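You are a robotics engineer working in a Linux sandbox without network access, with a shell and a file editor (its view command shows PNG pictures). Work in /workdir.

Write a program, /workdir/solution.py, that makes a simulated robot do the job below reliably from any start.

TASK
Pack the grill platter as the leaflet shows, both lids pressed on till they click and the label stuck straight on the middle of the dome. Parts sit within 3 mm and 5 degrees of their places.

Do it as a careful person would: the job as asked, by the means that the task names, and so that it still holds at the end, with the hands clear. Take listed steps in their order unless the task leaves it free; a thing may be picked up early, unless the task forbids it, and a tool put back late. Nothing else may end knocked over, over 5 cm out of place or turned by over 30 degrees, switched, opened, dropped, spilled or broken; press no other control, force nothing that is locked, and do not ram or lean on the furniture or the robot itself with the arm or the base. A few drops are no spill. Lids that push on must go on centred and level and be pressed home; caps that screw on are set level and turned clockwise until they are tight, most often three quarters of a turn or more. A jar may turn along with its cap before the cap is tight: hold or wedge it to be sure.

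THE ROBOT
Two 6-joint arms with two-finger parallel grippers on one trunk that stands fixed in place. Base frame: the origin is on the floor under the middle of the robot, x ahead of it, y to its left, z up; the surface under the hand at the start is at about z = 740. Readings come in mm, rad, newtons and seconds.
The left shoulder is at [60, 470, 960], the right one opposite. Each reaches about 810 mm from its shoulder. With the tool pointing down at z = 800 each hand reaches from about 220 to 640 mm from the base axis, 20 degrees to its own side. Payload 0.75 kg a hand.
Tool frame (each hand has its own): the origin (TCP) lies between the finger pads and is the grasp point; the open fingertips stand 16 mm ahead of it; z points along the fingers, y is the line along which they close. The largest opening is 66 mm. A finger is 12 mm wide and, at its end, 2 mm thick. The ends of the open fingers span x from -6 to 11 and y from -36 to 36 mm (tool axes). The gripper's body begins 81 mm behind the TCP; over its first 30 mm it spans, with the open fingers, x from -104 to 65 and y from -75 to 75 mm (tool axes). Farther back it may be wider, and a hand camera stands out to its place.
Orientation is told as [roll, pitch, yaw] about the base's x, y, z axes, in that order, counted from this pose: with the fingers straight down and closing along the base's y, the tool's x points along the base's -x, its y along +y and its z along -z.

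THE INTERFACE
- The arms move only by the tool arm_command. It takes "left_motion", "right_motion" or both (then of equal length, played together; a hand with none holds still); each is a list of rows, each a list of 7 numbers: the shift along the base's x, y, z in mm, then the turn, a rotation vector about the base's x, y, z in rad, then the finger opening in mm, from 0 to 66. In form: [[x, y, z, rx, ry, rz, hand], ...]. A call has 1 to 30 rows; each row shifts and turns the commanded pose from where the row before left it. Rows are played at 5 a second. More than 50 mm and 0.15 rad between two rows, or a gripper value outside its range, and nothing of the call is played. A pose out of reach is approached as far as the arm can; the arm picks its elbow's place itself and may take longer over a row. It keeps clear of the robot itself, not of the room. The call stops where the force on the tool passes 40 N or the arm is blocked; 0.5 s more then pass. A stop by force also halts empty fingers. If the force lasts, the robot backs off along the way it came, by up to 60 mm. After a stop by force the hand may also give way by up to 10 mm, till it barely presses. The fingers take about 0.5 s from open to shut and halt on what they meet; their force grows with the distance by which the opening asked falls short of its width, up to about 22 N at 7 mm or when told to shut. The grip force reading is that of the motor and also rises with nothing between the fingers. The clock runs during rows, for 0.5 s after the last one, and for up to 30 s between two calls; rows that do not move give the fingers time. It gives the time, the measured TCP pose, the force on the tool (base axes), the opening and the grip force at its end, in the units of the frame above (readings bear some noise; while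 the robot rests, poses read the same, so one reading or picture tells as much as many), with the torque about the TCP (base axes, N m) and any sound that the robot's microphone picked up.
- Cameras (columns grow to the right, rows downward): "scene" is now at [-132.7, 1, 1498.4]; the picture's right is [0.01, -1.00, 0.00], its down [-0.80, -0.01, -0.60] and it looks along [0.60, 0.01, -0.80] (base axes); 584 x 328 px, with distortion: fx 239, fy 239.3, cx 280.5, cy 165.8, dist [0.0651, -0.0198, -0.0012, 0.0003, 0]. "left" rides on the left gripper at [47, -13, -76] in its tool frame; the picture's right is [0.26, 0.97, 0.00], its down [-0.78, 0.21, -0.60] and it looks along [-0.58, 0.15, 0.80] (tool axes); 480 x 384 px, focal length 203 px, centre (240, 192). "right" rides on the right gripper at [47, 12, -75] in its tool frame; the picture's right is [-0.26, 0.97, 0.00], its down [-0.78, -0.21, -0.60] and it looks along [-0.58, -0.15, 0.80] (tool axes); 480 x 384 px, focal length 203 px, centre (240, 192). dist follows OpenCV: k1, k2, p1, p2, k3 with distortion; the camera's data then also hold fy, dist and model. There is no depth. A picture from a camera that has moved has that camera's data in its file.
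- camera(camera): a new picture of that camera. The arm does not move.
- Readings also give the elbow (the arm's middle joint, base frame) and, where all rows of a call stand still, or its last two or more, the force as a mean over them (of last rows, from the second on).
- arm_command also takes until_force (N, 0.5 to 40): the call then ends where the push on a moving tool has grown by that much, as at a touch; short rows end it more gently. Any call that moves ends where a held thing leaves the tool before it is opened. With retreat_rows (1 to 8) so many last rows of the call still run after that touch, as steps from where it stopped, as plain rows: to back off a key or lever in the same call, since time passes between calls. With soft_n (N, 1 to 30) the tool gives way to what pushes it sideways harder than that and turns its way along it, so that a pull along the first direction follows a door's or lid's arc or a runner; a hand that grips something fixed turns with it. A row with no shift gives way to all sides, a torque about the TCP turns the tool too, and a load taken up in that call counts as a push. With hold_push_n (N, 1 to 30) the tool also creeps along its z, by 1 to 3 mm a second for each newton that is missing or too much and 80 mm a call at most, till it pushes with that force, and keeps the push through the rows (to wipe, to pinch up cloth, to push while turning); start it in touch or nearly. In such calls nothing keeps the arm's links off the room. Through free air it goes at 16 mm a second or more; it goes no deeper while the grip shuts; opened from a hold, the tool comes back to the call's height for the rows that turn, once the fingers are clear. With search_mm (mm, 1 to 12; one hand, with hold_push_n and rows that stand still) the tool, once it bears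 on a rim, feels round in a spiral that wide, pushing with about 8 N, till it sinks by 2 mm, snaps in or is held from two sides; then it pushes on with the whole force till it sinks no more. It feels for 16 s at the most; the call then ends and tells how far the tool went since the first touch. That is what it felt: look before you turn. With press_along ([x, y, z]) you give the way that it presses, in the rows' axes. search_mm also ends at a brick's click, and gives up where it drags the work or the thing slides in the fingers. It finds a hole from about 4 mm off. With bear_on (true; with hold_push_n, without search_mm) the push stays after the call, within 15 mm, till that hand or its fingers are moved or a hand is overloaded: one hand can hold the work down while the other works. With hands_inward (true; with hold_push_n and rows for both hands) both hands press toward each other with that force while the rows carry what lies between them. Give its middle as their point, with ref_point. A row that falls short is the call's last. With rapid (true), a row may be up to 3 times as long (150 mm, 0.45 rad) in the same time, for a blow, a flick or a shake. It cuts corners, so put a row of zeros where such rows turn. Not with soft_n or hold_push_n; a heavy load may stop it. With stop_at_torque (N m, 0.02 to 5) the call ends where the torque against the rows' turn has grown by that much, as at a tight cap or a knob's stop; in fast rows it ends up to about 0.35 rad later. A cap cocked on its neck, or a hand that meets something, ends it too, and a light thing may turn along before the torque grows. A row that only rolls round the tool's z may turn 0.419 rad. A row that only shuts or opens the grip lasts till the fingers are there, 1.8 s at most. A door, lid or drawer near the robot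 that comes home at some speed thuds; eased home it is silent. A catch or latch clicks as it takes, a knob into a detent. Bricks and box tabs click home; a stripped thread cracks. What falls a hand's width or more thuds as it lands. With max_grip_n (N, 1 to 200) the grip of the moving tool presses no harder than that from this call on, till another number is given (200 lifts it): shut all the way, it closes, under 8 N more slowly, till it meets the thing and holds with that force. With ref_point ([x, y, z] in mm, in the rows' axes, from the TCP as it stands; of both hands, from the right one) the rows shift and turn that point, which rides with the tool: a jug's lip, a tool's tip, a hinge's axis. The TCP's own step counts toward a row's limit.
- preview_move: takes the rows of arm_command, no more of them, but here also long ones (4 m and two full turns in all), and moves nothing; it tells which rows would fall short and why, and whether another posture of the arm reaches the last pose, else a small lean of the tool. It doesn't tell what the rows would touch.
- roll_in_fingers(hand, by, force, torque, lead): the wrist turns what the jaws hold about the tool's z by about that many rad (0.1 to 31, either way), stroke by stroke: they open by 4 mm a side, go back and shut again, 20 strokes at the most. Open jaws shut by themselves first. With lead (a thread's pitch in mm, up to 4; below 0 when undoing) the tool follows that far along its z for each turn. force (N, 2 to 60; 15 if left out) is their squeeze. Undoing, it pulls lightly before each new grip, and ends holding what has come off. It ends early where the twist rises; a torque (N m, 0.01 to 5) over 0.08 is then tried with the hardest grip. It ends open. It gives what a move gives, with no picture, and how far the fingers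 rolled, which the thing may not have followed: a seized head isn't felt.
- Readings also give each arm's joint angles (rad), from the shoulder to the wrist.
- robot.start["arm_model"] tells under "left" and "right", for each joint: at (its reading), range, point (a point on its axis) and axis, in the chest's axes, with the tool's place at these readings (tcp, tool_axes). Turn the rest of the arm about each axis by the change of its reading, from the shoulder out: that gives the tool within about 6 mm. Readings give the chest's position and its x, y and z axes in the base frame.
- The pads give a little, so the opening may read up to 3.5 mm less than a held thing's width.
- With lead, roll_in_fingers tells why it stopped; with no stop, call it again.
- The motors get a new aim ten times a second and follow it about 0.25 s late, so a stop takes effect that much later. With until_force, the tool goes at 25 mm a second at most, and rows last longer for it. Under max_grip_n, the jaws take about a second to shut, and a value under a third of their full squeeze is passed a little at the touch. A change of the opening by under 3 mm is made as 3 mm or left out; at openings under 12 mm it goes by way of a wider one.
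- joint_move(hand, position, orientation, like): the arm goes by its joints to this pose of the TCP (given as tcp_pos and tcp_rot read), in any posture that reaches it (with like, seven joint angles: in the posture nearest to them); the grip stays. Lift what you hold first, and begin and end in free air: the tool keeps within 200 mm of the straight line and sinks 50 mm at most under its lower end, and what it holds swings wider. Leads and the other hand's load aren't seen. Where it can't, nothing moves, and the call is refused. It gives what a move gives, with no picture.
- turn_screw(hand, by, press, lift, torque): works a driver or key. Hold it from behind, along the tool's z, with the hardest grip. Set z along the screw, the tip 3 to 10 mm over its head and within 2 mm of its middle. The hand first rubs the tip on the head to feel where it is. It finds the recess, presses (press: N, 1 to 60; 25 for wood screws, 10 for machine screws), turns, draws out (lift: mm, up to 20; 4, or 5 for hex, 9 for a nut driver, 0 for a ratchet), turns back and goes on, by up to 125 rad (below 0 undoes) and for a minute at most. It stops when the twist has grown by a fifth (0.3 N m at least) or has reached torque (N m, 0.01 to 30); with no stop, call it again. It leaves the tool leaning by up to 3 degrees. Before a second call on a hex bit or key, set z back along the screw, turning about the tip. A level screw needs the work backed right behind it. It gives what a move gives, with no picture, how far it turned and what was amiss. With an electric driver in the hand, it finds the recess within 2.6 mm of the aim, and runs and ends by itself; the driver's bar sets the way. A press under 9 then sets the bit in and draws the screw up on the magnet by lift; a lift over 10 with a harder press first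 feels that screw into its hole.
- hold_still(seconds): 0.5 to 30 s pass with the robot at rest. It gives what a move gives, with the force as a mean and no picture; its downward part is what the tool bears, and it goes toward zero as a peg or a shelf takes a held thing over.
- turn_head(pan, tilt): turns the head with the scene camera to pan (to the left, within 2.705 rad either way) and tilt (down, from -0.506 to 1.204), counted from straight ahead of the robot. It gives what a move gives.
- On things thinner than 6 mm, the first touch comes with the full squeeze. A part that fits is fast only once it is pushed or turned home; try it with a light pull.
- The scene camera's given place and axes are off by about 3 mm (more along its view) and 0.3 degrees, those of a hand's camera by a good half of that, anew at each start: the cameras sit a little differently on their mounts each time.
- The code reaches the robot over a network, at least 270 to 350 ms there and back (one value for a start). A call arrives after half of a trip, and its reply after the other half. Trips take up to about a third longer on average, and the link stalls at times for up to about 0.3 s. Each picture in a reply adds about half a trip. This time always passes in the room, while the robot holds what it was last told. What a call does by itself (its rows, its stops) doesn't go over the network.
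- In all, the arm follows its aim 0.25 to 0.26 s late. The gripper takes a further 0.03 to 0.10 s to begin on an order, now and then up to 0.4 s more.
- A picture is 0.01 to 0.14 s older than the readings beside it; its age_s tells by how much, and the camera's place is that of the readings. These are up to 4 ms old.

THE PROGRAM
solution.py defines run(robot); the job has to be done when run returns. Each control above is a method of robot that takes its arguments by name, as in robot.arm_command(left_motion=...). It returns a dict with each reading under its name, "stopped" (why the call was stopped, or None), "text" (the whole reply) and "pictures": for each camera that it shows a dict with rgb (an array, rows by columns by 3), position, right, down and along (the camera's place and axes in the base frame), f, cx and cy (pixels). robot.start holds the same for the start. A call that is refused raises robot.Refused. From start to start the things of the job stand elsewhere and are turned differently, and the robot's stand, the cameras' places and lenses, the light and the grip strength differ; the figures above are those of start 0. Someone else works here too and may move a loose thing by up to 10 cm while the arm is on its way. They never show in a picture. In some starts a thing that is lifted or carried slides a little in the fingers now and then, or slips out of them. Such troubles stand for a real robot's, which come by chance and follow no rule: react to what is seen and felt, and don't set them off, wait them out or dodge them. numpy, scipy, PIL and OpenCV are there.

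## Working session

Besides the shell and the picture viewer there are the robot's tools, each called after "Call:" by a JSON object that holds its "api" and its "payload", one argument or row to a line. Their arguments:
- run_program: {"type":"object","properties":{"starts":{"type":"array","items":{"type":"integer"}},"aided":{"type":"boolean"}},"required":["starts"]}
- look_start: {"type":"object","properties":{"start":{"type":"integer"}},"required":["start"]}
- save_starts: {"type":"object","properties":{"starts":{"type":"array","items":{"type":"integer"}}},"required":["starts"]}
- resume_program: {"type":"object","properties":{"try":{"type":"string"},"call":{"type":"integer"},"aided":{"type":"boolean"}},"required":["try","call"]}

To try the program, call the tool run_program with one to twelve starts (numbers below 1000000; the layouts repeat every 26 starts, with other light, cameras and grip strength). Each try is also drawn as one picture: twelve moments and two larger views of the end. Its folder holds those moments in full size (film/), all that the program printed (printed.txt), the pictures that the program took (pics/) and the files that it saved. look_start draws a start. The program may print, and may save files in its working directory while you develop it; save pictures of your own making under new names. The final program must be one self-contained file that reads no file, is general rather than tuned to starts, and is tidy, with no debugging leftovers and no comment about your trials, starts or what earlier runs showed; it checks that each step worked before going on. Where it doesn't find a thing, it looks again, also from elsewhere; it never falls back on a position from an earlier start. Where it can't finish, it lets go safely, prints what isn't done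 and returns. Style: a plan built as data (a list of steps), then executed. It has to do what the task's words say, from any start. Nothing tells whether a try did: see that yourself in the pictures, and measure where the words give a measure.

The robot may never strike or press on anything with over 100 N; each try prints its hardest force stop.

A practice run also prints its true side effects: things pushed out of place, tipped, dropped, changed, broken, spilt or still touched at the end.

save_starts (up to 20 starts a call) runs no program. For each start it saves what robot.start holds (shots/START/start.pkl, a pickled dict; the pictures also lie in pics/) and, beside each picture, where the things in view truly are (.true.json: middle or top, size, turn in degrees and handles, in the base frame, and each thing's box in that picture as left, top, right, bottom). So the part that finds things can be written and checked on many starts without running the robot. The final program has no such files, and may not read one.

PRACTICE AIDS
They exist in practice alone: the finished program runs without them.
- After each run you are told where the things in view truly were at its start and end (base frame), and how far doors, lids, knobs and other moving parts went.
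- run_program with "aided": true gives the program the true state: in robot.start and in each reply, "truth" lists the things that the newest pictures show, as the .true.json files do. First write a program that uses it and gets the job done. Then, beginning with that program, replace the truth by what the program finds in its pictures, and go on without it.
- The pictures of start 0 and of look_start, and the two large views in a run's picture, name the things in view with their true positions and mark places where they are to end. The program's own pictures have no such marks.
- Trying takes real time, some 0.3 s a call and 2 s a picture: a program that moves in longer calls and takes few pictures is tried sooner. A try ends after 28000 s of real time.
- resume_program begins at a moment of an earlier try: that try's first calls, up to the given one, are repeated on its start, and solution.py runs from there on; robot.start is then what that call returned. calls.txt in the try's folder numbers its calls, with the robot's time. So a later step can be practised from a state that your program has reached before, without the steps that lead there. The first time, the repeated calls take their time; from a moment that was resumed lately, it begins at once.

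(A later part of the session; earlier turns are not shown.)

```bash
cd /workdir; ls -la src dev; wc -l src/*; cat src/a_geom.py src/b_arm.py
```

```text
dev:
total 41364
drwxr-xr-x 2 agent agent     4096 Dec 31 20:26 .
drwxr-xr-x 9 agent agent     4096 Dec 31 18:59 ..
-rwxr-xr-x 1 agent agent      307 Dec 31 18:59 build.sh
-rw-r--r-- 1 agent agent      651 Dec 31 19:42 calls.py
-rw-r--r-- 1 agent agent 23253196 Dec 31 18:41 cams0.pkl
-rw-r--r-- 1 agent agent      579 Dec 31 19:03 crop.py
-rw-r--r-- 1 agent agent      686 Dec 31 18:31 e1.py
-rw-r--r-- 1 agent agent      798 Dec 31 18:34 e2.py
-rw-r--r-- 1 agent agent     1581 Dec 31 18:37 e3.py
-rw-r--r-- 1 agent agent      829 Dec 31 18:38 e4.py
-rw-r--r-- 1 agent agent     1448 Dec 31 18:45 e5.py
-rw-r--r-- 1 agent agent     1334 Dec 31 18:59 exp1.py
-rw-r--r-- 1 agent agent     1973 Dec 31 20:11 exp10.py
-rw-r--r-- 1 agent agent     1255 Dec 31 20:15 exp11.py
-rw-r--r-- 1 agent agent      724 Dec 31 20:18 exp12.py
-rw-r--r-- 1 agent agent      927 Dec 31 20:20 exp13.py
-rw-r--r-- 1 agent agent      615 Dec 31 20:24 exp14.py
-rw-r--r-- 1 agent agent     1091 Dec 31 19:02 exp2.py
-rw-r--r-- 1 agent agent     1195 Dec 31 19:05 exp3.py
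-rw-r--r-- 1 agent agent     1807 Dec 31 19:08 exp4.py
-rw-r--r-- 1 agent agent     1306 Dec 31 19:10 exp5.py
-rw-r--r-- 1 agent agent      532 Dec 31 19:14 exp6.py
-rw-r--r-- 1 agent agent      525 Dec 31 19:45 exp7.py
-rw-r--r-- 1 agent agent      611 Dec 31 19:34 exp8.py
-rw-r--r-- 1 agent agent     1096 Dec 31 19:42 exp9.py
-rw-r--r-- 1 agent agent  4430004 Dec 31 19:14 hand.pkl
-rw-r--r-- 1 agent agent     1708 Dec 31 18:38 kin.py
-rw-r--r-- 1 agent agent      604 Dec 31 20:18 lab.py
-rw-r--r-- 1 agent agent   368869 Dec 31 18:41 masks.pkl
-rw-r--r-- 1 agent agent      675 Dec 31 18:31 mont.py
-rw-r--r-- 1 agent agent     3281 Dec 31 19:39 off.py
-rw-r--r-- 1 agent agent     1448 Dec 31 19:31 pic.py
-rw-r--r-- 1 agent agent      966 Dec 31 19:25 rec.py
-rw-r--r-- 1 agent agent     1831 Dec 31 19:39 rp.py
-rw-r--r-- 1 agent agent     1105 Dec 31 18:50 t.py
-rw-r--r-- 1 agent agent      305 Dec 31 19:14 t10.py
-rw-r--r-- 1 agent agent      616 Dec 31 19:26 t11.py
-rw-r--r-- 1 agent agent     1465 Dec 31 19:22 t12.py
-rw-r--r-- 1 agent agent     1878 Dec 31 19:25 t13.py
-rw-r--r-- 1 agent agent      768 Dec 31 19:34 t14.py
-rw-r--r-- 1 agent agent      632 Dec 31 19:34 t15.py
-rw-r--r-- 1 agent agent      923 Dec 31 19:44 t16.py
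-rw-r--r-- 1 agent agent      695 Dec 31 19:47 t17.py
-rw-r--r-- 1 agent agent     1199 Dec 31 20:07 t18.py
-rw-r--r-- 1 agent agent      758 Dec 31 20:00 t19.py
-rw-r--r-- 1 agent agent     4334 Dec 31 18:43 t2.py
-rw-r--r-- 1 agent agent      870 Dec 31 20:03 t20.py
-rw-r--r-- 1 agent agent      950 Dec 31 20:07 t21.py
-rw-r--r-- 1 agent agent      286 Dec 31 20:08 t22.py
-rw-r--r-- 1 agent agent      755 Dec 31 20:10 t23.py
-rw-r--r-- 1 agent agent      700 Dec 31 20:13 t24.py
-rw-r--r-- 1 agent agent     1265 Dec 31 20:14 t25.py
-rw-r--r-- 1 agent agent     1308 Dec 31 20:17 t26.py
-rw-r--r-- 1 agent agent     1226 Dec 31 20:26 t27.py
-rw-r--r-- 1 agent agent     1764 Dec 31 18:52 t3.py
-rw-r--r-- 1 agent agent     1406 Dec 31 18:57 t4.py
-rw-r--r-- 1 agent agent     1236 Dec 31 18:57 t5.py
-rw-r--r-- 1 agent agent     1498 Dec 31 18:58 t6.py
-rw-r--r-- 1 agent agent      839 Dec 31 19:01 t7.py
-rw-r--r-- 1 agent agent      604 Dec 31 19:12 t8.py
-rw-r--r-- 1 agent agent      748 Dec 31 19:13 t9.py
-rw-r--r-- 1 agent agent     1679 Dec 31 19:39 trace.py
-rw-r--r-- 1 agent agent     6152 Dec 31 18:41 v1.py
-rw-r--r-- 1 agent agent 14019865 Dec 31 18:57 views006.pkl
-rw-r--r-- 1 agent agent     2549 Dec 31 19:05 w0.py
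-rw-r--r-- 1 agent agent     2602 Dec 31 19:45 w1.py
-rwxr-xr-x 1 agent agent      250 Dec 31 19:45 x.sh
-rw-r--r-- 1 agent agent     2065 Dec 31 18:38 x2.py
-rw-r--r-- 1 agent agent     1786 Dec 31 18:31 xlib.py

src:
total 88
drwxr-xr-x 2 agent agent  4096 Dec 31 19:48 .
drwxr-xr-x 9 agent agent  4096 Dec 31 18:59 ..
-rw-r--r-- 1 agent agent  6623 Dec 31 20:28 a_geom.py
-rw-r--r-- 1 agent agent 10421 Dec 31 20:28 b_arm.py
-rw-r--r-- 1 agent agent  7757 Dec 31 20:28 c_things.py
-rw-r--r-- 1 agent agent 14456 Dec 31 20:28 d_vision.py
-rw-r--r-- 1 agent agent  7637 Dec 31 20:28 e_find.py
-rw-r--r-- 1 agent agent 10221 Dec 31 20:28 f_world.py
-rw-r--r-- 1 agent agent 13036 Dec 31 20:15 g_moves.py
  199 src/a_geom.py
  238 src/b_arm.py
  170 src/c_things.py
  279 src/d_vision.py
  139 src/e_find.py
  219 src/f_world.py
  292 src/g_moves.py
 1536 total
import itertools
import math

import cv2
import numpy as np
from scipy.spatial.transform import Rotation

TABLE = 740.0
UP = np.array([0.0, 0.0, 1.0])
POINTING_DOWN = np.diag([-1.0, 1.0, -1.0])


class Trouble(Exception):
    """A step did not work out."""


# ---------------------------------------------------------------- geometry

def rot_x(a):
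    c, s = math.cos(a), math.sin(a)
    return np.array([[1, 0, 0], [0, c, -s], [0, s, c]])


def rot_y(a):
    c, s = math.cos(a), math.sin(a)
    return np.array([[c, 0, s], [0, 1, 0], [-s, 0, c]])


def rot_z(a):
    c, s = math.cos(a), math.sin(a)
    return np.array([[c, -s, 0], [s, c, 0], [0, 0, 1]])


def exp_rot(w):
    return Rotation.from_rotvec(w).as_matrix()


def log_rot(R):
    return Rotation.from_matrix(R).as_rotvec()


def frame(p=(0, 0, 0), R=None):
    T = np.eye(4)
    T[:3, 3] = p
    if R is not None:
        T[:3, :3] = R
    return T


def inv(T):
    return frame(-T[:3, :3].T @ T[:3, 3], T[:3, :3].T)


def apply(T, P):
    return np.asarray(P, float) @ T[:3, :3].T + T[:3, 3]


def shifted(T, d):
    return frame(T[:3, 3] + d, T[:3, :3])


def nudged(T, d):
    """T shifted by d[:3] and turned about its own origin by d[3:]."""
    return frame(T[:3, 3] + d[:3], exp_rot(d[3:]) @ T[:3, :3])


def gap_between(A, B):
    """The shift and turn that take A to B."""
    return np.r_[B[:3, 3] - A[:3, 3], log_rot(B[:3, :3] @ A[:3, :3].T)]


def yaw_of(T):
    return math.atan2(T[1, 0], T[0, 0])


def tilt_of(T):
    return math.acos(min(1.0, abs(T[2, 2])))


def level(T):
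    return frame(T[:3, 3], rot_z(yaw_of(T)))


def bearing(start, end):
    return math.atan2(end[1] - start[1], end[0] - start[0])


def hinged(point, R):
    """A turn about a point."""
    return frame(point, R) @ frame(-np.asarray(point, float))


def wrap(a, period=2 * math.pi):
    return (a + period / 2) % period - period / 2


def norm(v):
    return float(np.linalg.norm(v))


def leaning(heading, tilt):
    """Tool axes: fingers down, leaning forward by tilt toward heading, the camera trailing."""
    return rot_z(heading) @ rot_y(-tilt) @ POINTING_DOWN


def outline(a, b, r, z, step=4.0):
    """Points and outward normals round a rectangle of half sides a, b and corner radius r."""
    points, normals = [], []
    corners = np.array([(1, 1), (-1, 1), (-1, -1), (1, -1), (1, 1)]) * [a - r, b - r]
    for k in range(4):
        n = int(r * math.pi / 2 / step) + 1
        for t in (np.arange(n) + 0.5) / n:
            d = np.array([math.cos((k + t) * math.pi / 2), math.sin((k + t) * math.pi / 2)])
            points.append(corners[k] + r * d)
            normals.append(d)
        d = np.array([math.cos((k + 1) * math.pi / 2), math.sin((k + 1) * math.pi / 2)])
        n = int(norm(corners[k + 1] - corners[k]) / step)
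        for t in (np.arange(n) + 0.5) / max(n, 1):
            points.append(corners[k] + (corners[k + 1] - corners[k]) * t + r * d)
            normals.append(d)
    return np.c_[points, np.full(len(points), z)], np.c_[normals, np.zeros(len(points))]


def beyond_outline(x, y, a, b, r):
    """How far points lie outside that rectangle."""
    u, v = np.abs(x) - a + r, np.abs(y) - b + r
    return np.hypot(np.maximum(u, 0), np.maximum(v, 0)) + np.minimum(np.maximum(u, v), 0) - r


def lathe(*profile):
    """Vertices of a round body given as (radius, height) pairs."""
    return np.vstack([outline(r, r, r, z, r / 8)[0] for r, z in profile])


def box(x0, x1, y0, y1, z0, z1):
    return np.array([(x, y, z) for x in (x0, x1) for y in (y0, y1) for z in (z0, z1)], float)


# ---------------------------------------------------------------- kinematics

class Chain:
    """One arm's links, measured from the robot's arm model."""

    def __init__(self, model, chest):
        point, at = np.array(model["point"]), model["at"]
        self.side = 1 if point[1][1] > 0 else -1
        self.shoulder = point[1] + np.round(chest)
        upper = point[3] - point[1]
        self.upper = norm(upper)
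        outward = rot_z(-self.side * at[0])[:, 0]
        self.crank = math.atan2(upper @ outward, upper[2]) - at[1]
        self.fore = norm(point[5] - point[3])
        self.hand = norm(np.array(model["tcp"]) - point[5])
        self.limits = np.delete(np.array(model["range"]), 2, 0)

    def links(self, q):
        """The tool's frame, and a point on each joint's axis with its direction."""
        s = self.side
        waist = rot_z(-s * q[0])
        elbow = self.shoulder + waist @ rot_y(q[1] + self.crank)[:, 2] * self.upper
        fore = waist @ rot_y(q[1] + q[2] - math.pi / 2)
        wrist = elbow + fore[:, 0] * self.fore
        rolled = fore @ rot_x(-s * q[3])
        hand = rolled @ rot_y(q[4])
        tool = frame(wrist + hand[:, 0] * self.hand, hand @ rot_x(-s * q[5]) @ rot_y(math.pi / 2))
        points = np.array([self.shoulder, self.shoulder, elbow, wrist, wrist, wrist])
        axes = np.array([-s * UP, waist[:, 1], waist[:, 1], -s * fore[:, 0], rolled[:, 1], -s * hand[:, 0]])
        return tool, points, axes

    def tool(self, q):
        return self.links(q)[0]

    def jacobian(self, q, at):
        _, points, axes = self.links(q)
        return np.c_[np.cross(axes, at - points), axes].T

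    def stretch(self, T):
        """How far the wrist is from the shoulder, as a share of the arm's length."""
        return norm(T[:3, 3] - T[:3, 2] * self.hand - self.shoulder) / (self.upper + self.fore)

    def solve(self, T, near=None):
        """Joint angles for a tool frame, or None; without near, those that roll the forearm least."""
        s, a, b = self.side, self.upper, self.fore
        w = T[:3, 3] - T[:3, 2] * self.hand - self.shoulder
        d = norm(w)
        if not 30 < d < a + b - 0.01:
            return None
        heading, rise = math.atan2(w[1], w[0]), math.asin(w[2] / d)
        q1 = math.pi / 2 - rise - math.acos((a * a + d * d - b * b) / (2 * a * d)) - self.crank
        dip = math.acos((b * b + d * d - a * a) / (2 * b * d)) - rise
        M = (rot_z(heading) @ rot_y(dip)).T @ T[:3, :3] @ rot_y(-math.pi / 2)
        both = [np.array([-s * heading, q1, dip + math.pi / 2 - q1,
                          -s * math.atan2(k * M[1, 0], -k * M[2, 0]),
                          k * math.acos(np.clip(M[0, 0], -1, 1)),
                          -s * math.atan2(k * M[0, 1], k * M[0, 2])]) for k in (1, -1)]
        return min(both, key=lambda q: abs(q[3]) if near is None else np.abs(q - near).sum())

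    def allows(self, q, margin=0.06):
        return q is not None and bool(np.all((q > self.limits[:, 0] + margin) & (q < self.limits[:, 1] - margin)))


# ---------------------------------------------------------------- the arms

class Link:
    """The robot's controls, with its newest readings and a count of the clicks it has heard."""

    def __init__(self, robot):
        self.robot = robot
        self.readings = robot.start
        self.clicks = 0

    def call(self, control, **arguments):
        reply = getattr(self.robot, control)(**arguments)
        if "t" in reply:
            self.readings = reply
        heard = [line for line in reply["text"].lower().splitlines() if line.startswith("heard")]
        self.clicks += sum("click" in line or "snap" in line for line in heard)
        return reply

    def picture(self, camera):
        return self.call("camera", camera=camera)["pictures"][camera]


class Arm:
    """Drives one arm in joint space, allowing for the sag and the friction of its soft joints."""

    def __init__(self, link, name, belief):
        start = link.robot.start
        self.link, self.name, self.belief = link, name, belief
        self.chain = Chain(start["arm_model"][name], start["chest position"])
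        self.opening = 66.0
        self.held = None
        self.learnt = np.zeros((6, 2))
        self.doubt = np.tile(np.eye(2) * 0.003 ** 2, (6, 1, 1))
        self.read()
        self.forget_aim()
        along_lens = np.array([[start["pictures"][name][k][i] for k in ("right", "down", "along")] for i in range(3)])
        u, _, vt = np.linalg.svd(along_lens)
        self.lens = inv(self.chain.tool(self.q)) @ frame(start["pictures"][name]["position"], u @ vt)
        self.offset = belief.add(np.radians([1.0, 1.0, 1.0, 2.5, 2.5, 4.0]))
        self.wobble = belief.add(WOBBLE)
        self.mount = belief.add([2.0, 2.0, 2.5, 0.004, 0.004, 0.004])
        self.seen_at = self.q

    def reading(self, what):
        return np.array(self.link.readings[f"{self.name}_{what}"], float)

    def read(self):
        rough = np.delete(self.reading("joint angles"), 2)
        axes = Rotation.from_euler("xyz", self.reading("tcp_rot")).as_matrix() @ POINTING_DOWN
        fine = self.chain.solve(frame(self.reading("tcp_pos"), axes), rough)
        self.q = fine if fine is not None and np.abs(fine - rough).max() < 0.03 else rough
        self.gap = float(self.reading("finger_gap"))

    def give(self, q):
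        """How far each joint's aim has to lead it: a part for its weight and a part for its friction."""
        tool, points, axes = self.chain.links(q)
        lever = np.cross(tool[:3, 3] - 110 * tool[:3, 2] - points, axes)[:, 2] / 1000
        sag = -lever * [0, 0.048, 0.028, 0, 0, 0]
        play = np.array([0.0035, 0.0055, 0.006, 0.003, 0.004, 0.003]) + np.abs(lever) * [0, 0.022, 0, 0, 0, 0]
        return sag + self.learnt[:, 0], np.maximum(play + self.learnt[:, 1], 0.001)

    def learn(self, short, way, travel):
        """Mends the two parts of the give by how far the joints fell short, coming from the given sides."""
        self.doubt[:, 0, 0] += 0.0006 ** 2 + (0.005 * min(travel, 1)) ** 2
        self.doubt[:, 1, 1] += 0.0002 ** 2 + (0.001 * min(travel, 1)) ** 2
        for j in np.nonzero(way)[0]:
            h = np.array([1, way[j]])
            spread = h @ self.doubt[j] @ h + (0.003 if j else 0.0015) ** 2
            gain = self.doubt[j] @ h / spread
            self.learnt[j] += gain * np.clip(short[j], -3 * math.sqrt(spread), 3 * math.sqrt(spread))
            self.doubt[j] -= np.outer(gain, gain) * spread

    def forget_aim(self):
        """After a stop the robot's command is not known: take it to be where the arm is."""
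        self.learnt[:, 0] = 0
        self.doubt[:, 0, :] = self.doubt[:, :, 0] = 0
        self.doubt[:, 0, 0] = 0.015 ** 2
        self.aim = self.q + self.give(self.q)[0]

    def error(self, q):
        """What the joints truly stand at beyond their readings q."""
        x = self.belief.x
        return x[self.offset] + x[self.wobble] * fading(q - self.seen_at)

    @property
    def pose(self):
        return self.chain.tool(self.q + self.error(self.q))

    @property
    def camera(self):
        return self.pose @ nudged(self.lens, self.belief.x[self.mount])

    def joints_for(self, T, near=None):
        q = self.chain.solve(T, near)
        if q is None:
            raise Trouble(f"the {self.name} hand can't reach {np.round(T[:3, 3])}")
        return q - self.error(q - self.belief.x[self.offset])

    def rows_between(self, a, b, pace):
        count = 1
        while True:
            poses = [self.chain.tool(a + (b - a) * k / count) for k in range(count + 1)]
            rows = [gap_between(p, n) for p, n in zip(poses, poses[1:])]
            over = max(max(norm(r[:3]) / pace, norm(r[3:]) / min(0.13, pace / 250)) for r in rows)
            if over <= 1:
                return rows
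            count = max(count + 1, int(count * over))

    def send(self, rows, **options):
        rows = [[float(v) for v in row] + [float(self.opening)] for row in rows]
        for k in range(0, len(rows), 30):
            reply = self.link.call("arm_command", **{f"{self.name}_motion": rows[k:k + 30]}, **options)
            self.read()
            if reply["stopped"] or "out of reach" in reply["text"]:
                self.forget_aim()
                return reply["stopped"] or "out of reach"
        return None

    def aim_at(self, aim, pace=45):
        rows, self.aim = self.rows_between(self.aim, aim, pace), aim
        return rows

    def drive(self, path, pace=40, free=True):
        """Takes the joint readings through the given angles, and ends with no joint urged on."""
        start = at = self.q
        rows, way = [], np.zeros(6)
        for q in path:
            sag, play = self.give(q)
            moves = np.abs(q - at) > 0.001
            slack = (np.where(moves, np.sign(q - at), way) - way) * play
            if np.abs(slack).max() > 0.01 and np.abs(q - at).max() > 0.015:
                rows += self.aim_at(self.aim + 0.8 * slack)
            way, at = np.where(moves, np.sign(q - at), way), np.where(moves, q, at)
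            rows += self.aim_at(at + sag + way * play, pace)
        rows += [np.zeros(6)] * 4 + self.aim_at(at + sag)
        stop = self.send(rows)
        if stop:
            raise Trouble(f"the {self.name} arm was stopped: {stop}")
        if free:
            self.learn(at - self.q, way, norm(at - start))

    def line_to(self, *targets, pace=30, free=True):
        """Moves the tool along straight lines through the given frames."""
        path, T, q = [], self.pose, self.q
        for target in targets:
            d = gap_between(T, target)
            count = int(max(norm(d[:3]) / pace, norm(d[3:]) * 250 / pace)) + 1
            for k in range(1, count + 1):
                q = self.joints_for(nudged(T, d * k / count), q)
                path.append(q)
            T = target
        self.drive(path, pace * 1.5 if pace < 30 else 45, free)

    def ease_to(self, T, point=(0, 0, 0), stiffness=40.0):
        """A short, exact move of a point of the tool.

        A heavy joint lands less surely than the wrist does, so the wrist takes over its part
        where that costs only a slight lean.
        """
        at = apply(self.pose, point)
        weights = np.r_[1, 1, 1, np.full(3, stiffness)]
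        wanted = weights * np.r_[apply(T, point) - at, gap_between(self.pose, T)[3:]]
        J = weights[:, None] * self.chain.jacobian(self.q + self.error(self.q), at)
        scatter = 0.002 * np.linalg.norm(J[:3, :3], axis=0)
        choices = []
        for heavy in itertools.product((0, 1), repeat=3):
            used = J * np.r_[heavy, 1, 1, 1]
            step = np.linalg.solve(used.T @ used + 30 * np.eye(6), used.T @ wanted)
            choices.append((norm(J @ step - wanted) ** 2 + norm(heavy * scatter) ** 2, heavy, step))
        self.drive([self.q + min(choices)[2]])

    def miss(self, T, point=(0, 0, 0)):
        return apply(T, point) - apply(self.pose, point)

    def settle_at(self, T, point=(0, 0, 0), within=1.0, height=1.5, tries=4, stiffness=40.0):
        """Eases a point of the tool to its place; gives the distance that is left sideways."""
        for _ in range(tries):
            d = self.miss(T, point)
            if norm(d[:2]) < within and abs(d[2]) < height:
                break
            self.ease_to(shifted(T, -UP * d[2] * (abs(d[2]) < height)), point, stiffness)
        return norm(self.miss(T, point)[:2])

    def press(self, T, point, force):
        """Bears straight down with a point of the tool, giving each joint just its share of the load."""
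        q = self.joints_for(T, self.q)
        torque = self.chain.jacobian(q, apply(self.chain.tool(q), point))[:3].T @ UP * -force / 1000
        sag, play = self.give(q)
        lead = torque / JOINT_STIFFNESS + play * np.tanh(torque / 1.5)
        return self.send(self.aim_at(q + sag + lead, 5) + [np.zeros(6)] * 3)

    def grip(self, opening, force=None, rows=1):
        self.opening = float(np.clip(opening, 0, 66))
        self.send([np.zeros(6)] * rows, **({} if force is None else {"max_grip_n": force}))


JOINT_STIFFNESS = np.array([170, 170, 270, 140, 140, 140])
WOBBLE = np.radians([0.15, 0.2, 0.25, 0.35, 0.35, 0.4])


def fading(joint_travel):
    """How much of the joints' passing error is left after they have travelled so far."""
    return math.exp(-norm(joint_travel) / 0.8)


class Belief:
    """A Gaussian over the arms' errors and the places of the things."""

    def __init__(self):
        self.x = np.zeros(0)
        self.cov = np.zeros((0, 0))

    def add(self, spread):
        part = slice(len(self.x), len(self.x) + len(spread))
        self.x = np.r_[self.x, np.zeros(len(spread))]
        self.cov = np.pad(self.cov, (0, len(spread)))
        self.reset(part, spread)
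        return part

    def reset(self, part, spread):
        self.x[part] = 0
        self.cov[part, :] = self.cov[:, part] = 0
        self.cov[part, part] = np.diag(np.square(spread))

    def loosen(self, part, spread, keep=1.0):
        self.x[part] *= keep
        self.cov[part, :] *= keep
        self.cov[:, part] *= keep
        self.cov[part, part] += np.diag(np.square(spread))

    def share(self, indices, spread):
        """Allows for one error that all of the given numbers have in common."""
        self.cov[np.ix_(indices, indices)] += spread ** 2

    def spread(self, part):
        return np.sqrt(np.diag(self.cov)[part])
```

```bash
cd /workdir; cat src/c_things.py src/d_vision.py
```

```text
# ---------------------------------------------------------------- the things

def sausage_body():
    rings = []
    for x, r in ((43, 12), (47, 11.3), (50, 9.7), (53, 6.6), (54.5, 3.4), (55, 0.5)):
        ring = outline(r, r, r, 0, r / 4)[0]
        rings += [np.c_[np.full(len(ring), k * x), ring[:, 0], np.maximum(ring[:, 1] + 11, 0)] for k in (1, -1)]
    return np.vstack(rings)


TRAY_FLOOR, RING_RIM, SLOT_RIM = 3.0, 6.6, 9.8
ROUND_POCKETS = [(x, y) for x in (-105.0, 105.0) for y in (-70.0, 0.0, 70.0)]
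LONG_POCKETS = [(0.0, y) for y in (87.0, -87.0, 51.0, -51.0)]


def tray_walls():
    """Edges of the tray's upright faces, which look darker than its level ones.

    Gives points, the way each face looks, and +1 where the face rises from the edge, -1 where it hangs.
    """
    walls = [((0, 0), 147, 107, 8, TRAY_FLOOR, -1, 1), ((0, 0), 151.7, 111.8, 9, 26, -1, -1)]
    for centre, inner in [(c, 28.1) for c in ROUND_POCKETS] + [((0, 0), 22.6)]:
        outer = inner + 4.4
        walls += [(centre, inner, inner, inner, TRAY_FLOOR, -1, 1), (centre, inner, inner, inner, 7.3, -1, -1),
                  (centre, outer, outer, outer, 8, 1, -1), (centre, outer, outer, outer, TRAY_FLOOR, 1, 1)]
    for centre in LONG_POCKETS:
        walls += [(centre, 58.7, 13.6, 5, TRAY_FLOOR, -1, 1), (centre, 58.7, 13.6, 5, 10.4, -1, -1)]
    parts = []
    for centre, a, b, r, z, facing, rises in walls:
        points, normals = outline(a, b, r, z, 5)
        parts.append(np.c_[points + [*centre, 0], normals * facing, np.full(len(points), rises)])
    parts = np.vstack(parts)
    return parts[:, :3], parts[:, 3:6], parts[:, 6]


TRAY_WALLS = tray_walls()
PATTY = lathe((23.5, 0), (25.3, 3), (25.8, 9), (25.3, 15), (23.5, 18))

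DOME_TOP = 45.0
DOME_SEAT = frame((0, 0, 18.5))
LID_SEAT = frame((0, 0, 24))
DOME_RIBS = [box(x - 12, x + 12, -38, 38, DOME_TOP, 62) for x in (-99, 99)]
LABEL_ON_FEEDER = frame((0, -52.8, 75))
LABEL_PAPER, LABEL_BAND = box(-42.5, 42.5, -35, 20.5, 0, 0.1), box(-42.5, 42.5, 20.5, 35, 0, 0.1)

# Each kind: its convex body (origin under its middle) and the colour that sets it off.
KINDS = {
    "tray": (np.vstack([outline(159.8, 119.6, 20, 23.7, 3)[0], outline(159.8, 119.6, 20, 19, 3)[0],
                        outline(156, 116, 17, 26, 3)[0], outline(149, 109, 10, 0, 3)[0]]), "dark"),
    "plain patty": (PATTY, "red"),
    "cheese patty": (np.vstack([PATTY, lathe((20, 20))]), "red"),
    "sausage": (sausage_body(), "red"),
    "butter cup": (lathe((20, 0), (24.5, 31), (24.5, 32)), "yellow"),
    "cup lid": (lathe((28, 0), (28, 10), (27, 11)), "green"),
    "feeder": (box(-58.8, 58.8, -54.2, 54.2, 0, 71.7), "dark"),
    "dome": (np.vstack([outline(165, 125, 22, 0)[0], outline(141.5, 101.5, 12, DOME_TOP)[0]]), "blue"),
    "label": (box(-42.5, 42.5, -35, 35, 0, 0.1), "white"),
    "patty board": (box(-130, 130, -95, 95, 0, 8), "light"),
    "sausage board": (box(-145, 145, -45, 45, 0, 8), "light"),
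}

# The room that each kind takes, as rounded blocks: middle x, y, half sides, corner radius, top, wall if hollow.
BLOCKS = {
    "tray": [(0, 0, 150, 110, 10, TRAY_FLOOR, 0), (0, 0, 160, 120, 20, 26, 9)],
    "plain patty": [(0, 0, 26, 26, 26, 18, 0)],
    "cheese patty": [(0, 0, 26, 26, 26, 20, 0)],
    "sausage": [(0, 0, 55, 12, 12, 15, 0), (0, 0, 51, 8, 8, 23, 0)],
    "butter cup": [(0, 0, 24.5, 24.5, 24.5, 32, 0)],
    "cup lid": [(0, 0, 28, 28, 28, 11, 0)],
    "feeder": [(0, -4, 60, 60, 0, 75, 0)],
    "label": [(0, 0, 43, 36, 0, 1, 0)],
    "dome": [(0, 0, 165, 125, 22, 22, 0), (0, 0, 153, 113, 15, DOME_TOP, 0),
             (-99, 0, 12, 38, 2, 62, 0), (99, 0, 12, 38, 2, 62, 0)],
    "patty board": [(0, 0, 130, 95, 0, 8, 0)],
    "sausage board": [(0, 0, 145, 45, 0, 8, 0)],
}
BUTTER = lathe((22.3, 30.5))

TIP = np.array([3.0, 0.0, 16.0])

# A finger, as two convex pieces, when shut; and its three edges that stand out in the hand's picture.
FINGER = (np.array([[9, 0, 16], [-3, 0, 16], [8, 2, 16], [-2, 2, 16], [-26, 4, -53], [-30, 30, -75],
                    [16, 0, -40], [18, 24, -40]], float),
          np.array([[26, 18, -42], [24, 4, -40], [34, 7, -56], [30, 24, -50], [-21, 6, -56], [-15, 5, -78],
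                    [32, 6, -73], [20, 28, -73], [-30, 30, -78]], float))
FINGER_EDGES = (((-1.8, 0.2, 16.1), (-21.7, 5.6, -40.1), 24), ((-1, 0.1, 16.7), (7, 0.2, 16.9), 6),
                ((8.2, 2.8, 16.0), (14.6, 15.6, -14.8), 16))

# The rest of the hand: the fingers' rail, a rear housing and the motor as x, y and z ranges, and the camera.
HAND_BOXES = ((-20, 20, -75, 75, -103, -81), (-104, -28, -28, 28, -140, -103), (-32, 32, -36, 36, -215, -103))
HAND_CAMERA = np.array([(x, y, z) for x, z in ((55, -70), (65, -84), (50, -98), (38, -82)) for y in (-25, -8, 8, 25)])


def hand_shell():
    points = [HAND_CAMERA]
    for ranges in HAND_BOXES:
        low, high = np.array(ranges[::2]), np.array(ranges[1::2])
        grid = np.array(list(itertools.product(*(np.linspace(a, b, (b - a) // 24 + 2) for a, b in zip(low, high)))))
        points.append(grid[((grid == low) | (grid == high)).any(1)])
    return np.vstack(points)


HAND_SHELL = hand_shell()


def finger_shell(gap):
    return np.array([(x, side * (gap / 2 + y), 16 - back) for back in (0, 4, 8, 13, 19, 27, 38, 52, 68)
                     for x in (-3 - back / 3, 3, 9 + back / 8 + max(0, back - 40) * 0.6)
                     for y in (0, 2 + back * 0.39) for side in (1, -1)])


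def room_around(points, blocks):
    """Each point's distance from the nearest block, or from the table."""
    x, y, yaw, a, b, r, top, wall = blocks.T
    dx, dy = points[:, :1] - x, points[:, 1:2] - y
    beside = beyond_outline(dx * np.cos(yaw) + dy * np.sin(yaw), dy * np.cos(yaw) - dx * np.sin(yaw), a, b, r)
    beside = np.where(wall > 0, np.maximum(beside, -beside - wall), beside)
    above = points[:, 2:] - top
    room = np.where((beside > 0) & (above > 0), np.hypot(beside, above), np.maximum(beside, above))
    return np.minimum(room.min(1, initial=1000), points[:, 2] - TABLE)


RESTING = np.array([1, 1, 0.02, 0.0002, 0.0002, 0.012])


class Thing:
    """Something on the table or in a hand; its frame is kept in the axes of whatever carries it."""

    def __init__(self, kind, belief):
        self.kind, self.belief = kind, belief
        self.body, self.colour = KINDS[kind]
        self.part = belief.add(np.ones(6))
        self.base = self.holder = self.pocket = self.origin = None
        self.lost = self.covered = False
        self.flat_from = -math.inf

    def put(self, T, spread, holder=None, about=None):
        self.base, self.holder, self.lost = T, holder, False
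        self.belief.reset(self.part, np.full(6, 1e-5))
        self.unsettle(spread, about)

    def unsettle(self, spread, about=None):
        """Allows that the thing has shifted, and turned about the fingers or another point."""
        if about is None:
            about = self.local[:3, 3] if self.holder is None else TIP
        lever = np.eye(6)
        lever[:3, 3:] = np.cross(self.local[:3, 3] - about, np.eye(3))
        self.belief.cov[self.part, self.part] += lever @ np.diag(np.square(spread)) @ lever.T

    def fix_to(self, other, seat):
        self.part, self.base, self.holder = other.part, other.base @ seat, None

    @property
    def local(self):
        return nudged(self.base, self.belief.x[self.part])

    @property
    def pose(self):
        return self.local if self.holder is None else self.holder.pose @ self.local

    @property
    def place(self):
        return self.pose[:3, 3]

    def blocks(self):
        T = self.pose
        return [(*apply(T, [x, y, 0])[:2], yaw_of(T), a, b, r, T[2, 3] + top, wall)
                for x, y, a, b, r, top, wall in BLOCKS[self.kind]]


# ---------------------------------------------------------------- pictures

def sample(image, uv, mode=cv2.INTER_LINEAR, outside=0):
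    uv = np.asarray(uv, np.float32)
    flat = uv.reshape(-1, 1, 2) if uv.ndim != 3 else uv
    if flat.size == 0:
        return np.zeros(uv.shape[:-1] + image.shape[2:], image.dtype)
    parts = [cv2.remap(image, flat[k:k + 30000], None, mode, borderValue=outside) for k in range(0, len(flat), 30000)]
    return np.concatenate(parts).reshape(uv.shape[:-1] + image.shape[2:])


class View:
    """A picture, its camera, and maps of the colours that the things are told by."""

    def __init__(self, picture, pose=None):
        self.focus = np.array([picture["f"], picture.get("fy", picture["f"])], float)
        self.centre = np.array([picture["cx"], picture["cy"]], float)
        self.lens = picture.get("dist")
        axes = np.array([picture["right"], picture["down"], picture["along"]], float).T
        self.pose = frame(picture["position"], axes) if pose is None else pose
        rgb = picture["rgb"].astype(np.float32)
        self.size = np.array(rgb.shape[1::-1])
        pixels = rgb.reshape(-1, 3)[::7]
        grey = pixels[(pixels.min(1) > 70) & (pixels.max(1) < 245) & (pixels.max(1) < 1.5 * pixels.min(1))]
        cast = np.median(grey / grey.mean(1, keepdims=True), 0) if len(grey) > 200 else np.ones(3, np.float32)
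        self.rgb = rgb / cast
        r, g, b = cv2.split(cv2.GaussianBlur(self.rgb, (0, 0), 0.6))
        light = (r + g + b) / 3
        self.maps = {
            "red": (r - np.minimum(g, b)) / 70,
            "yellow": (np.minimum(r, g) - b) / 35,
            "green": (g - np.maximum(r, b)) / 35,
            "dark": np.clip((140 - light) / 100, 0, 1),
            "shade": -np.log(light + 8) * 1.5,
            "light": light / 100,
            "white": cv2.morphologyEx(np.minimum(g, b), cv2.MORPH_CLOSE, np.ones((7, 7))) / 100,
        }
        blue = cv2.GaussianBlur((b - r) / light.clip(60), (0, 0), 1.0)
        grain = np.median(np.abs(blue[2:] - blue[:-2])[light[2:] > 80]) if light.max() > 90 else 1
        self.maps["blue"] = blue * 0.06 / max(grain, 0.002)
        self.hidden = np.zeros(rgb.shape[:2], np.uint8)

    def project(self, P):
        X = (P - self.pose[:3, 3]) @ self.pose[:3, :3]
        xy = X[..., :2] / np.maximum(X[..., 2:], 1)
        if self.lens is not None:
            k1, k2, p1, p2, k3 = self.lens
            x, y = xy[..., :1], xy[..., 1:]
            r2 = np.minimum(x * x + y * y, 2.6)
            xy = xy * (1 + r2 * (k1 + r2 * (k2 + r2 * k3))) + np.concatenate(
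                [2 * p1 * x * y + p2 * (r2 + 2 * x * x), 2 * p2 * x * y + p1 * (r2 + 2 * y * y)], -1)
        return self.centre + self.focus * xy, X[..., 2]

    def within(self, uv, margin=2):
        return np.all((uv >= margin) & (uv <= self.size - 1 - margin), -1)

    def cover(self, mask, vertices, value=1):
        """Paints a convex body's shape into a mask."""
        uv, depth = self.project(vertices)
        if (depth > 3).sum() > 2:
            hull = cv2.convexHull(np.clip(uv[depth > 3] * 4, -20000, 20000).astype(np.int32))
            cv2.fillConvexPoly(mask, hull, value, shift=2)

    def silhouette(self, vertices, step=3.0):
        """Points along a convex body's outline, with the outward normals in the picture."""
        uv, depth = self.project(vertices)
        ahead = depth > 15
        if ahead.sum() < 3:
            return np.zeros((0, 3)), np.zeros((0, 2))
        vertices, uv, depth = vertices[ahead], uv[ahead], depth[ahead]
        a = cv2.convexHull(uv.astype(np.float32), returnPoints=False)[:, 0]
        b = np.roll(a, -1)
        side = uv[b] - uv[a]
        length = np.linalg.norm(side, axis=1) + 1e-9
        ends = np.r_[0, np.cumsum(length)]
        along = np.arange(step / 2, ends[-1], step)
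        k = np.searchsorted(ends, along) - 1
        t = (along - ends[k]) / length[k]
        t = t * depth[a[k]] / (t * depth[a[k]] + (1 - t) * depth[b[k]])
        points = vertices[a[k]] + (vertices[b[k]] - vertices[a[k]]) * t[:, None]
        normals = np.c_[side[k, 1], -side[k, 0]] / length[k, None]
        if ((uv[a[k]] - uv.mean(0)) * normals).sum() < 0:
            normals = -normals
        whole = ahead.all() | (np.linalg.norm(vertices[b[k]] - vertices[a[k]], axis=1) < 12)
        return points[whole], normals[whole]

    def across(self, points, tangents, toward):
        """Normals in the picture of lines through points, on the side of the given directions."""
        uv = self.project(points)[0]
        d = self.project(points + 0.2 * tangents)[0] - uv
        n = np.c_[d[:, 1], -d[:, 0]] / (np.linalg.norm(d, axis=1, keepdims=True) + 1e-9)
        reach = ((self.project(points + toward)[0] - uv) * n).sum(1)
        return n * np.sign(reach)[:, None], np.abs(reach)

    def find_edges(self, colour, points, normals, span, hidden, least=0.15):
        """Looks along each normal for the place where a colour ends.

        Gives the pixels, which points could be looked at, and which of them showed an edge.
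        """
        uv = self.project(points)[0]
        t = np.arange(-span - 1.5, span + 1.6, 0.5)
        line = uv[:, None] + normals[:, None] * t[None, :, None]
        sideways = normals[:, None, ::-1] * [1, -1]
        values = np.mean([sample(self.maps[colour], line + k * sideways)
                          for k in ((-3, 0, 3) if colour == "blue" else (0,))], 0)
        blocked = (sample(hidden, line, cv2.INTER_NEAREST, 1) > 0) | ~self.within(line, 1)
        fall = np.where(blocked[:, :-4] | blocked[:, 4:], 0, values[:, :-4] - values[:, 4:])
        t = t[2:-2]
        k = np.clip((fall * (1 - 0.5 * (t / (span + 1)) ** 2)).argmax(1), 1, len(t) - 2)
        a, b, c = (fall[np.arange(len(uv)), k + j] for j in (-1, 0, 1))
        offset = t[k] + 0.5 * np.clip(0.5 * (a - c) / np.minimum(a - 2 * b + c, -1e-6), -1, 1)
        middle = len(t) // 2 + 2
        open_ = ~blocked[:, middle - 3:middle + 4].any(1)
        return uv + normals * offset[:, None], open_, open_ & (b > least) & (a > 0) & (c > 0)


def grown(mask, by):
    return cv2.dilate(mask, np.ones((2 * by + 1, 2 * by + 1), np.uint8))


def finger_pieces(gap):
    return [(piece + [0, gap / 2, 0]) * [1, k, 1] for piece in FINGER for k in (1, -1)]


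def arm_mask(view, arm):
    """Where an arm and its hand stand in a picture."""
    mask = np.zeros_like(view.hidden)
    tool, joints, _ = arm.chain.links(arm.q + arm.error(arm.q))
    for piece in [box(*ranges) for ranges in HAND_BOXES] + [HAND_CAMERA] + finger_pieces(arm.gap):
        view.cover(mask, apply(tool, piece))
    for a, b in ((joints[0] - 120 * UP, joints[0]), (joints[0], joints[2]), (joints[2], joints[3])):
        for t in np.linspace(0, 1, 9):
            view.cover(mask, box(-42, 42, -42, 42, -42, 42) + a + (b - a) * t)
    return grown(mask, 4)


def thing_edges(view, thing, span):
    """The edges that a thing should show, in groups of (colour, points, normals, share of full weight)."""
    T = thing.pose
    if thing.kind == "dome":
        return [("blue", *view.silhouette(apply(T, thing.body)), 0.5)] + [
            (thing.colour, *view.silhouette(apply(T, rib)), 1) for rib in DOME_RIBS]
    if thing.kind == "label":
        eye = apply(inv(T), view.pose[:3, 3])
        faces = (("white", LABEL_PAPER), ("red", LABEL_BAND)) if eye[2] > 0.25 * norm(eye) else ()
        return [(colour, points[flat], normals[flat], 1) for colour, face in faces
                for points, normals in [view.silhouette(apply(T, face))]
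                for flat in [apply(inv(T), points)[:, 0] > thing.flat_from]]
    if thing.kind == "butter cup":
        return [("yellow", *view.silhouette(apply(T, BUTTER)), 1)]
    groups = [(thing.colour, *view.silhouette(apply(T, thing.body)), 2 if thing.kind == "tray" else 1)]
    if thing.kind == "tray" and span <= 4:
        points, facing, rises = TRAY_WALLS
        sight = apply(inv(T), view.pose[:3, 3]) - points
        sight /= np.linalg.norm(sight, axis=1, keepdims=True)
        at_rim = points + sight * ((26 - points[:, 2]) / np.maximum(sight[:, 2], 0.01))[:, None]
        shows = ((sight * facing).sum(1) > 0.15) & (
            (points[:, 2] > 20) | (np.abs(at_rim[:, :2]) < [150, 110]).all(1))
        points, facing, rises = apply(T, points[shows]), facing[shows] @ T[:3, :3].T, rises[shows]
        normals, width = view.across(points, np.cross(facing, UP), -UP * rises[:, None])
        groups.append(("shade", points[width > 0.25], normals[width > 0.25], 4))
    return groups


def finger_edges(view, arm):
    T, groups = arm.pose, []
    for k in (1, -1):
        for a, b, count in FINGER_EDGES:
            a, b = ((np.array(v) + [0, arm.gap / 2, 0]) * [1, k, 1] for v in (a, b))
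            points = apply(T, a + (b - a) * np.linspace(0.08, 0.9, count)[:, None])
            inside = apply(T, [0, k * (arm.gap / 2 + 4), -10])
            groups.append((points, -view.across(points, np.tile(T[:3, :3] @ (b - a), (count, 1)) / 20,
                                                (inside - points) * 0.05)[0]))
    return [("dark", np.vstack([g[0] for g in groups]), np.vstack([g[1] for g in groups]), 2)]


class Fit:
    """Fits the believed world to one picture of a hand's camera, by the things' edges."""

    def __init__(self, arm, view, things):
        self.arm, self.view, self.belief = arm, view, arm.belief
        self.things = things
        self.prior = self.belief.x.copy()
        self.certainty = np.linalg.inv(self.belief.cov)
        self.information = self.certainty
        self.support = {}

    def mask_for(self, thing):
        """Where the fingers, the other arm and nearer things hide a thing."""
        eye = self.view.pose[:3, 3]
        mask = np.zeros_like(self.view.hidden)
        for other in self.things:
            if other is not thing and other.kind not in ("tray", "dome") and thing.kind not in ("label", "dome") and (
                    thing.kind == "tray" or other.kind == "label" or norm(other.place - eye) < norm(thing.place - eye)):
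                self.view.cover(mask, apply(other.pose, other.body))
        return grown(mask, 3) | self.view.hidden

    def measure(self, thing, span):
        view, found, looked = self.view, [], 0
        if thing is None:
            groups, hidden = finger_edges(view, self.arm), np.zeros_like(view.hidden)
        else:
            groups = thing_edges(view, thing, span)
            groups = [(c, P[k], n[k], share) for c, P, n, share in groups
                      for k in [view.within(view.project(P)[0]) & (view.project(P)[1] > 15)] if k.sum() > 3]
            hidden = self.mask_for(thing) if groups else None
        carrier = self.arm.pose if thing is None else thing.pose
        for colour, points, normals, share in groups:
            pixels, open_, seen = view.find_edges(colour, points, normals, span, hidden)
            looked += open_.sum()
            if seen.sum() > 3:
                found.append((apply(inv(carrier), points[seen]), normals[seen], pixels[seen], share))
        return found, looked

    def residuals(self, thing, local, normals, pixels):
        """How far the edges lie from the model, and how that changes with the belief."""
        arm, view = self.arm, self.view
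        tool, eye, axes = arm.pose, view.pose[:3, 3], view.pose[:3, :3]
        carrier = tool if thing is None else thing.pose
        points = apply(carrier, local)
        uv, depth = view.project(points)
        pull = np.c_[normals * view.focus, -(normals * (uv - view.centre)).sum(1)] @ axes.T / depth[:, None]

        def by_motion(about, R=np.eye(3)):
            return np.c_[pull @ R, np.cross(points - about, pull) @ R]

        J = np.zeros((len(points), len(self.prior)))
        J[:, arm.mount] = -by_motion(eye, tool[:3, :3])
        holder = arm if thing is None else thing.holder
        if thing is not None:
            J[:, thing.part] = by_motion(carrier[:3, 3], np.eye(3) if holder is None else holder.pose[:3, :3])
        for mover, sign in ((arm, -1), (holder, 1)):
            if mover is not None and holder is not arm:
                by_joints = sign * by_motion(eye) @ mover.chain.jacobian(mover.q + mover.error(mover.q), eye)
                J[:, mover.offset] += by_joints
                J[:, mover.wobble] += by_joints
        return ((pixels - uv) * normals).sum(1), J, view.focus[0] / depth

    def refine(self, subjects, spans):
        for span in spans:
            self.view.pose = self.arm.camera
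            measured = [(thing, *self.measure(thing, span)) for thing in subjects]
            scale = max(span / 4, 0.6)
            for _ in range(3):
                H, b = self.certainty.copy(), self.certainty @ (self.prior - self.belief.x)
                for thing, found, looked in measured:
                    agreeing = 0
                    for local, normals, pixels, share in found:
                        r, J, zoom = self.residuals(thing, local, normals, pixels)
                        rough = zoom * (0.55 if thing is not None and thing.colour == "red" else 0.1)
                        stray = r - np.clip(np.median(r), -0.7, 0.7)
                        w = min(1, 20 * share / len(r)) / (scale ** 2 + rough ** 2 + stray ** 2)
                        # All of an outline's edges may lie a little too far out or in.
                        common, total = J.T @ w, w.sum() + 1 / (0.4 ** 2 + np.mean(rough) ** 2)
                        H += J.T @ (J * w[:, None]) - np.outer(common, common) / total
                        b += J.T @ (w * r) - common * (w @ r) / total
                        agreeing += int((np.abs(r) < np.hypot(1.6, 2.2 * rough)).sum())
                    self.support[thing] = (agreeing, int(looked))
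                self.belief.x += np.linalg.solve(H, b)
                self.information = H
                self.view.pose = self.arm.camera

    def agrees(self, thing, least=12, share=0.55):
        agreeing, looked = self.support.get(thing, (0, 0))
        return agreeing >= least and agreeing >= share * looked

    def denies(self, thing):
        agreeing, looked = self.support.get(thing, (0, 0))
        return looked >= 10 and agreeing < 0.35 * looked

    def undo(self):
        self.belief.x = self.prior.copy()
        self.information = self.certainty
        self.view.pose = self.arm.camera

    def keep(self):
        self.belief.cov = np.linalg.inv(self.information)
```

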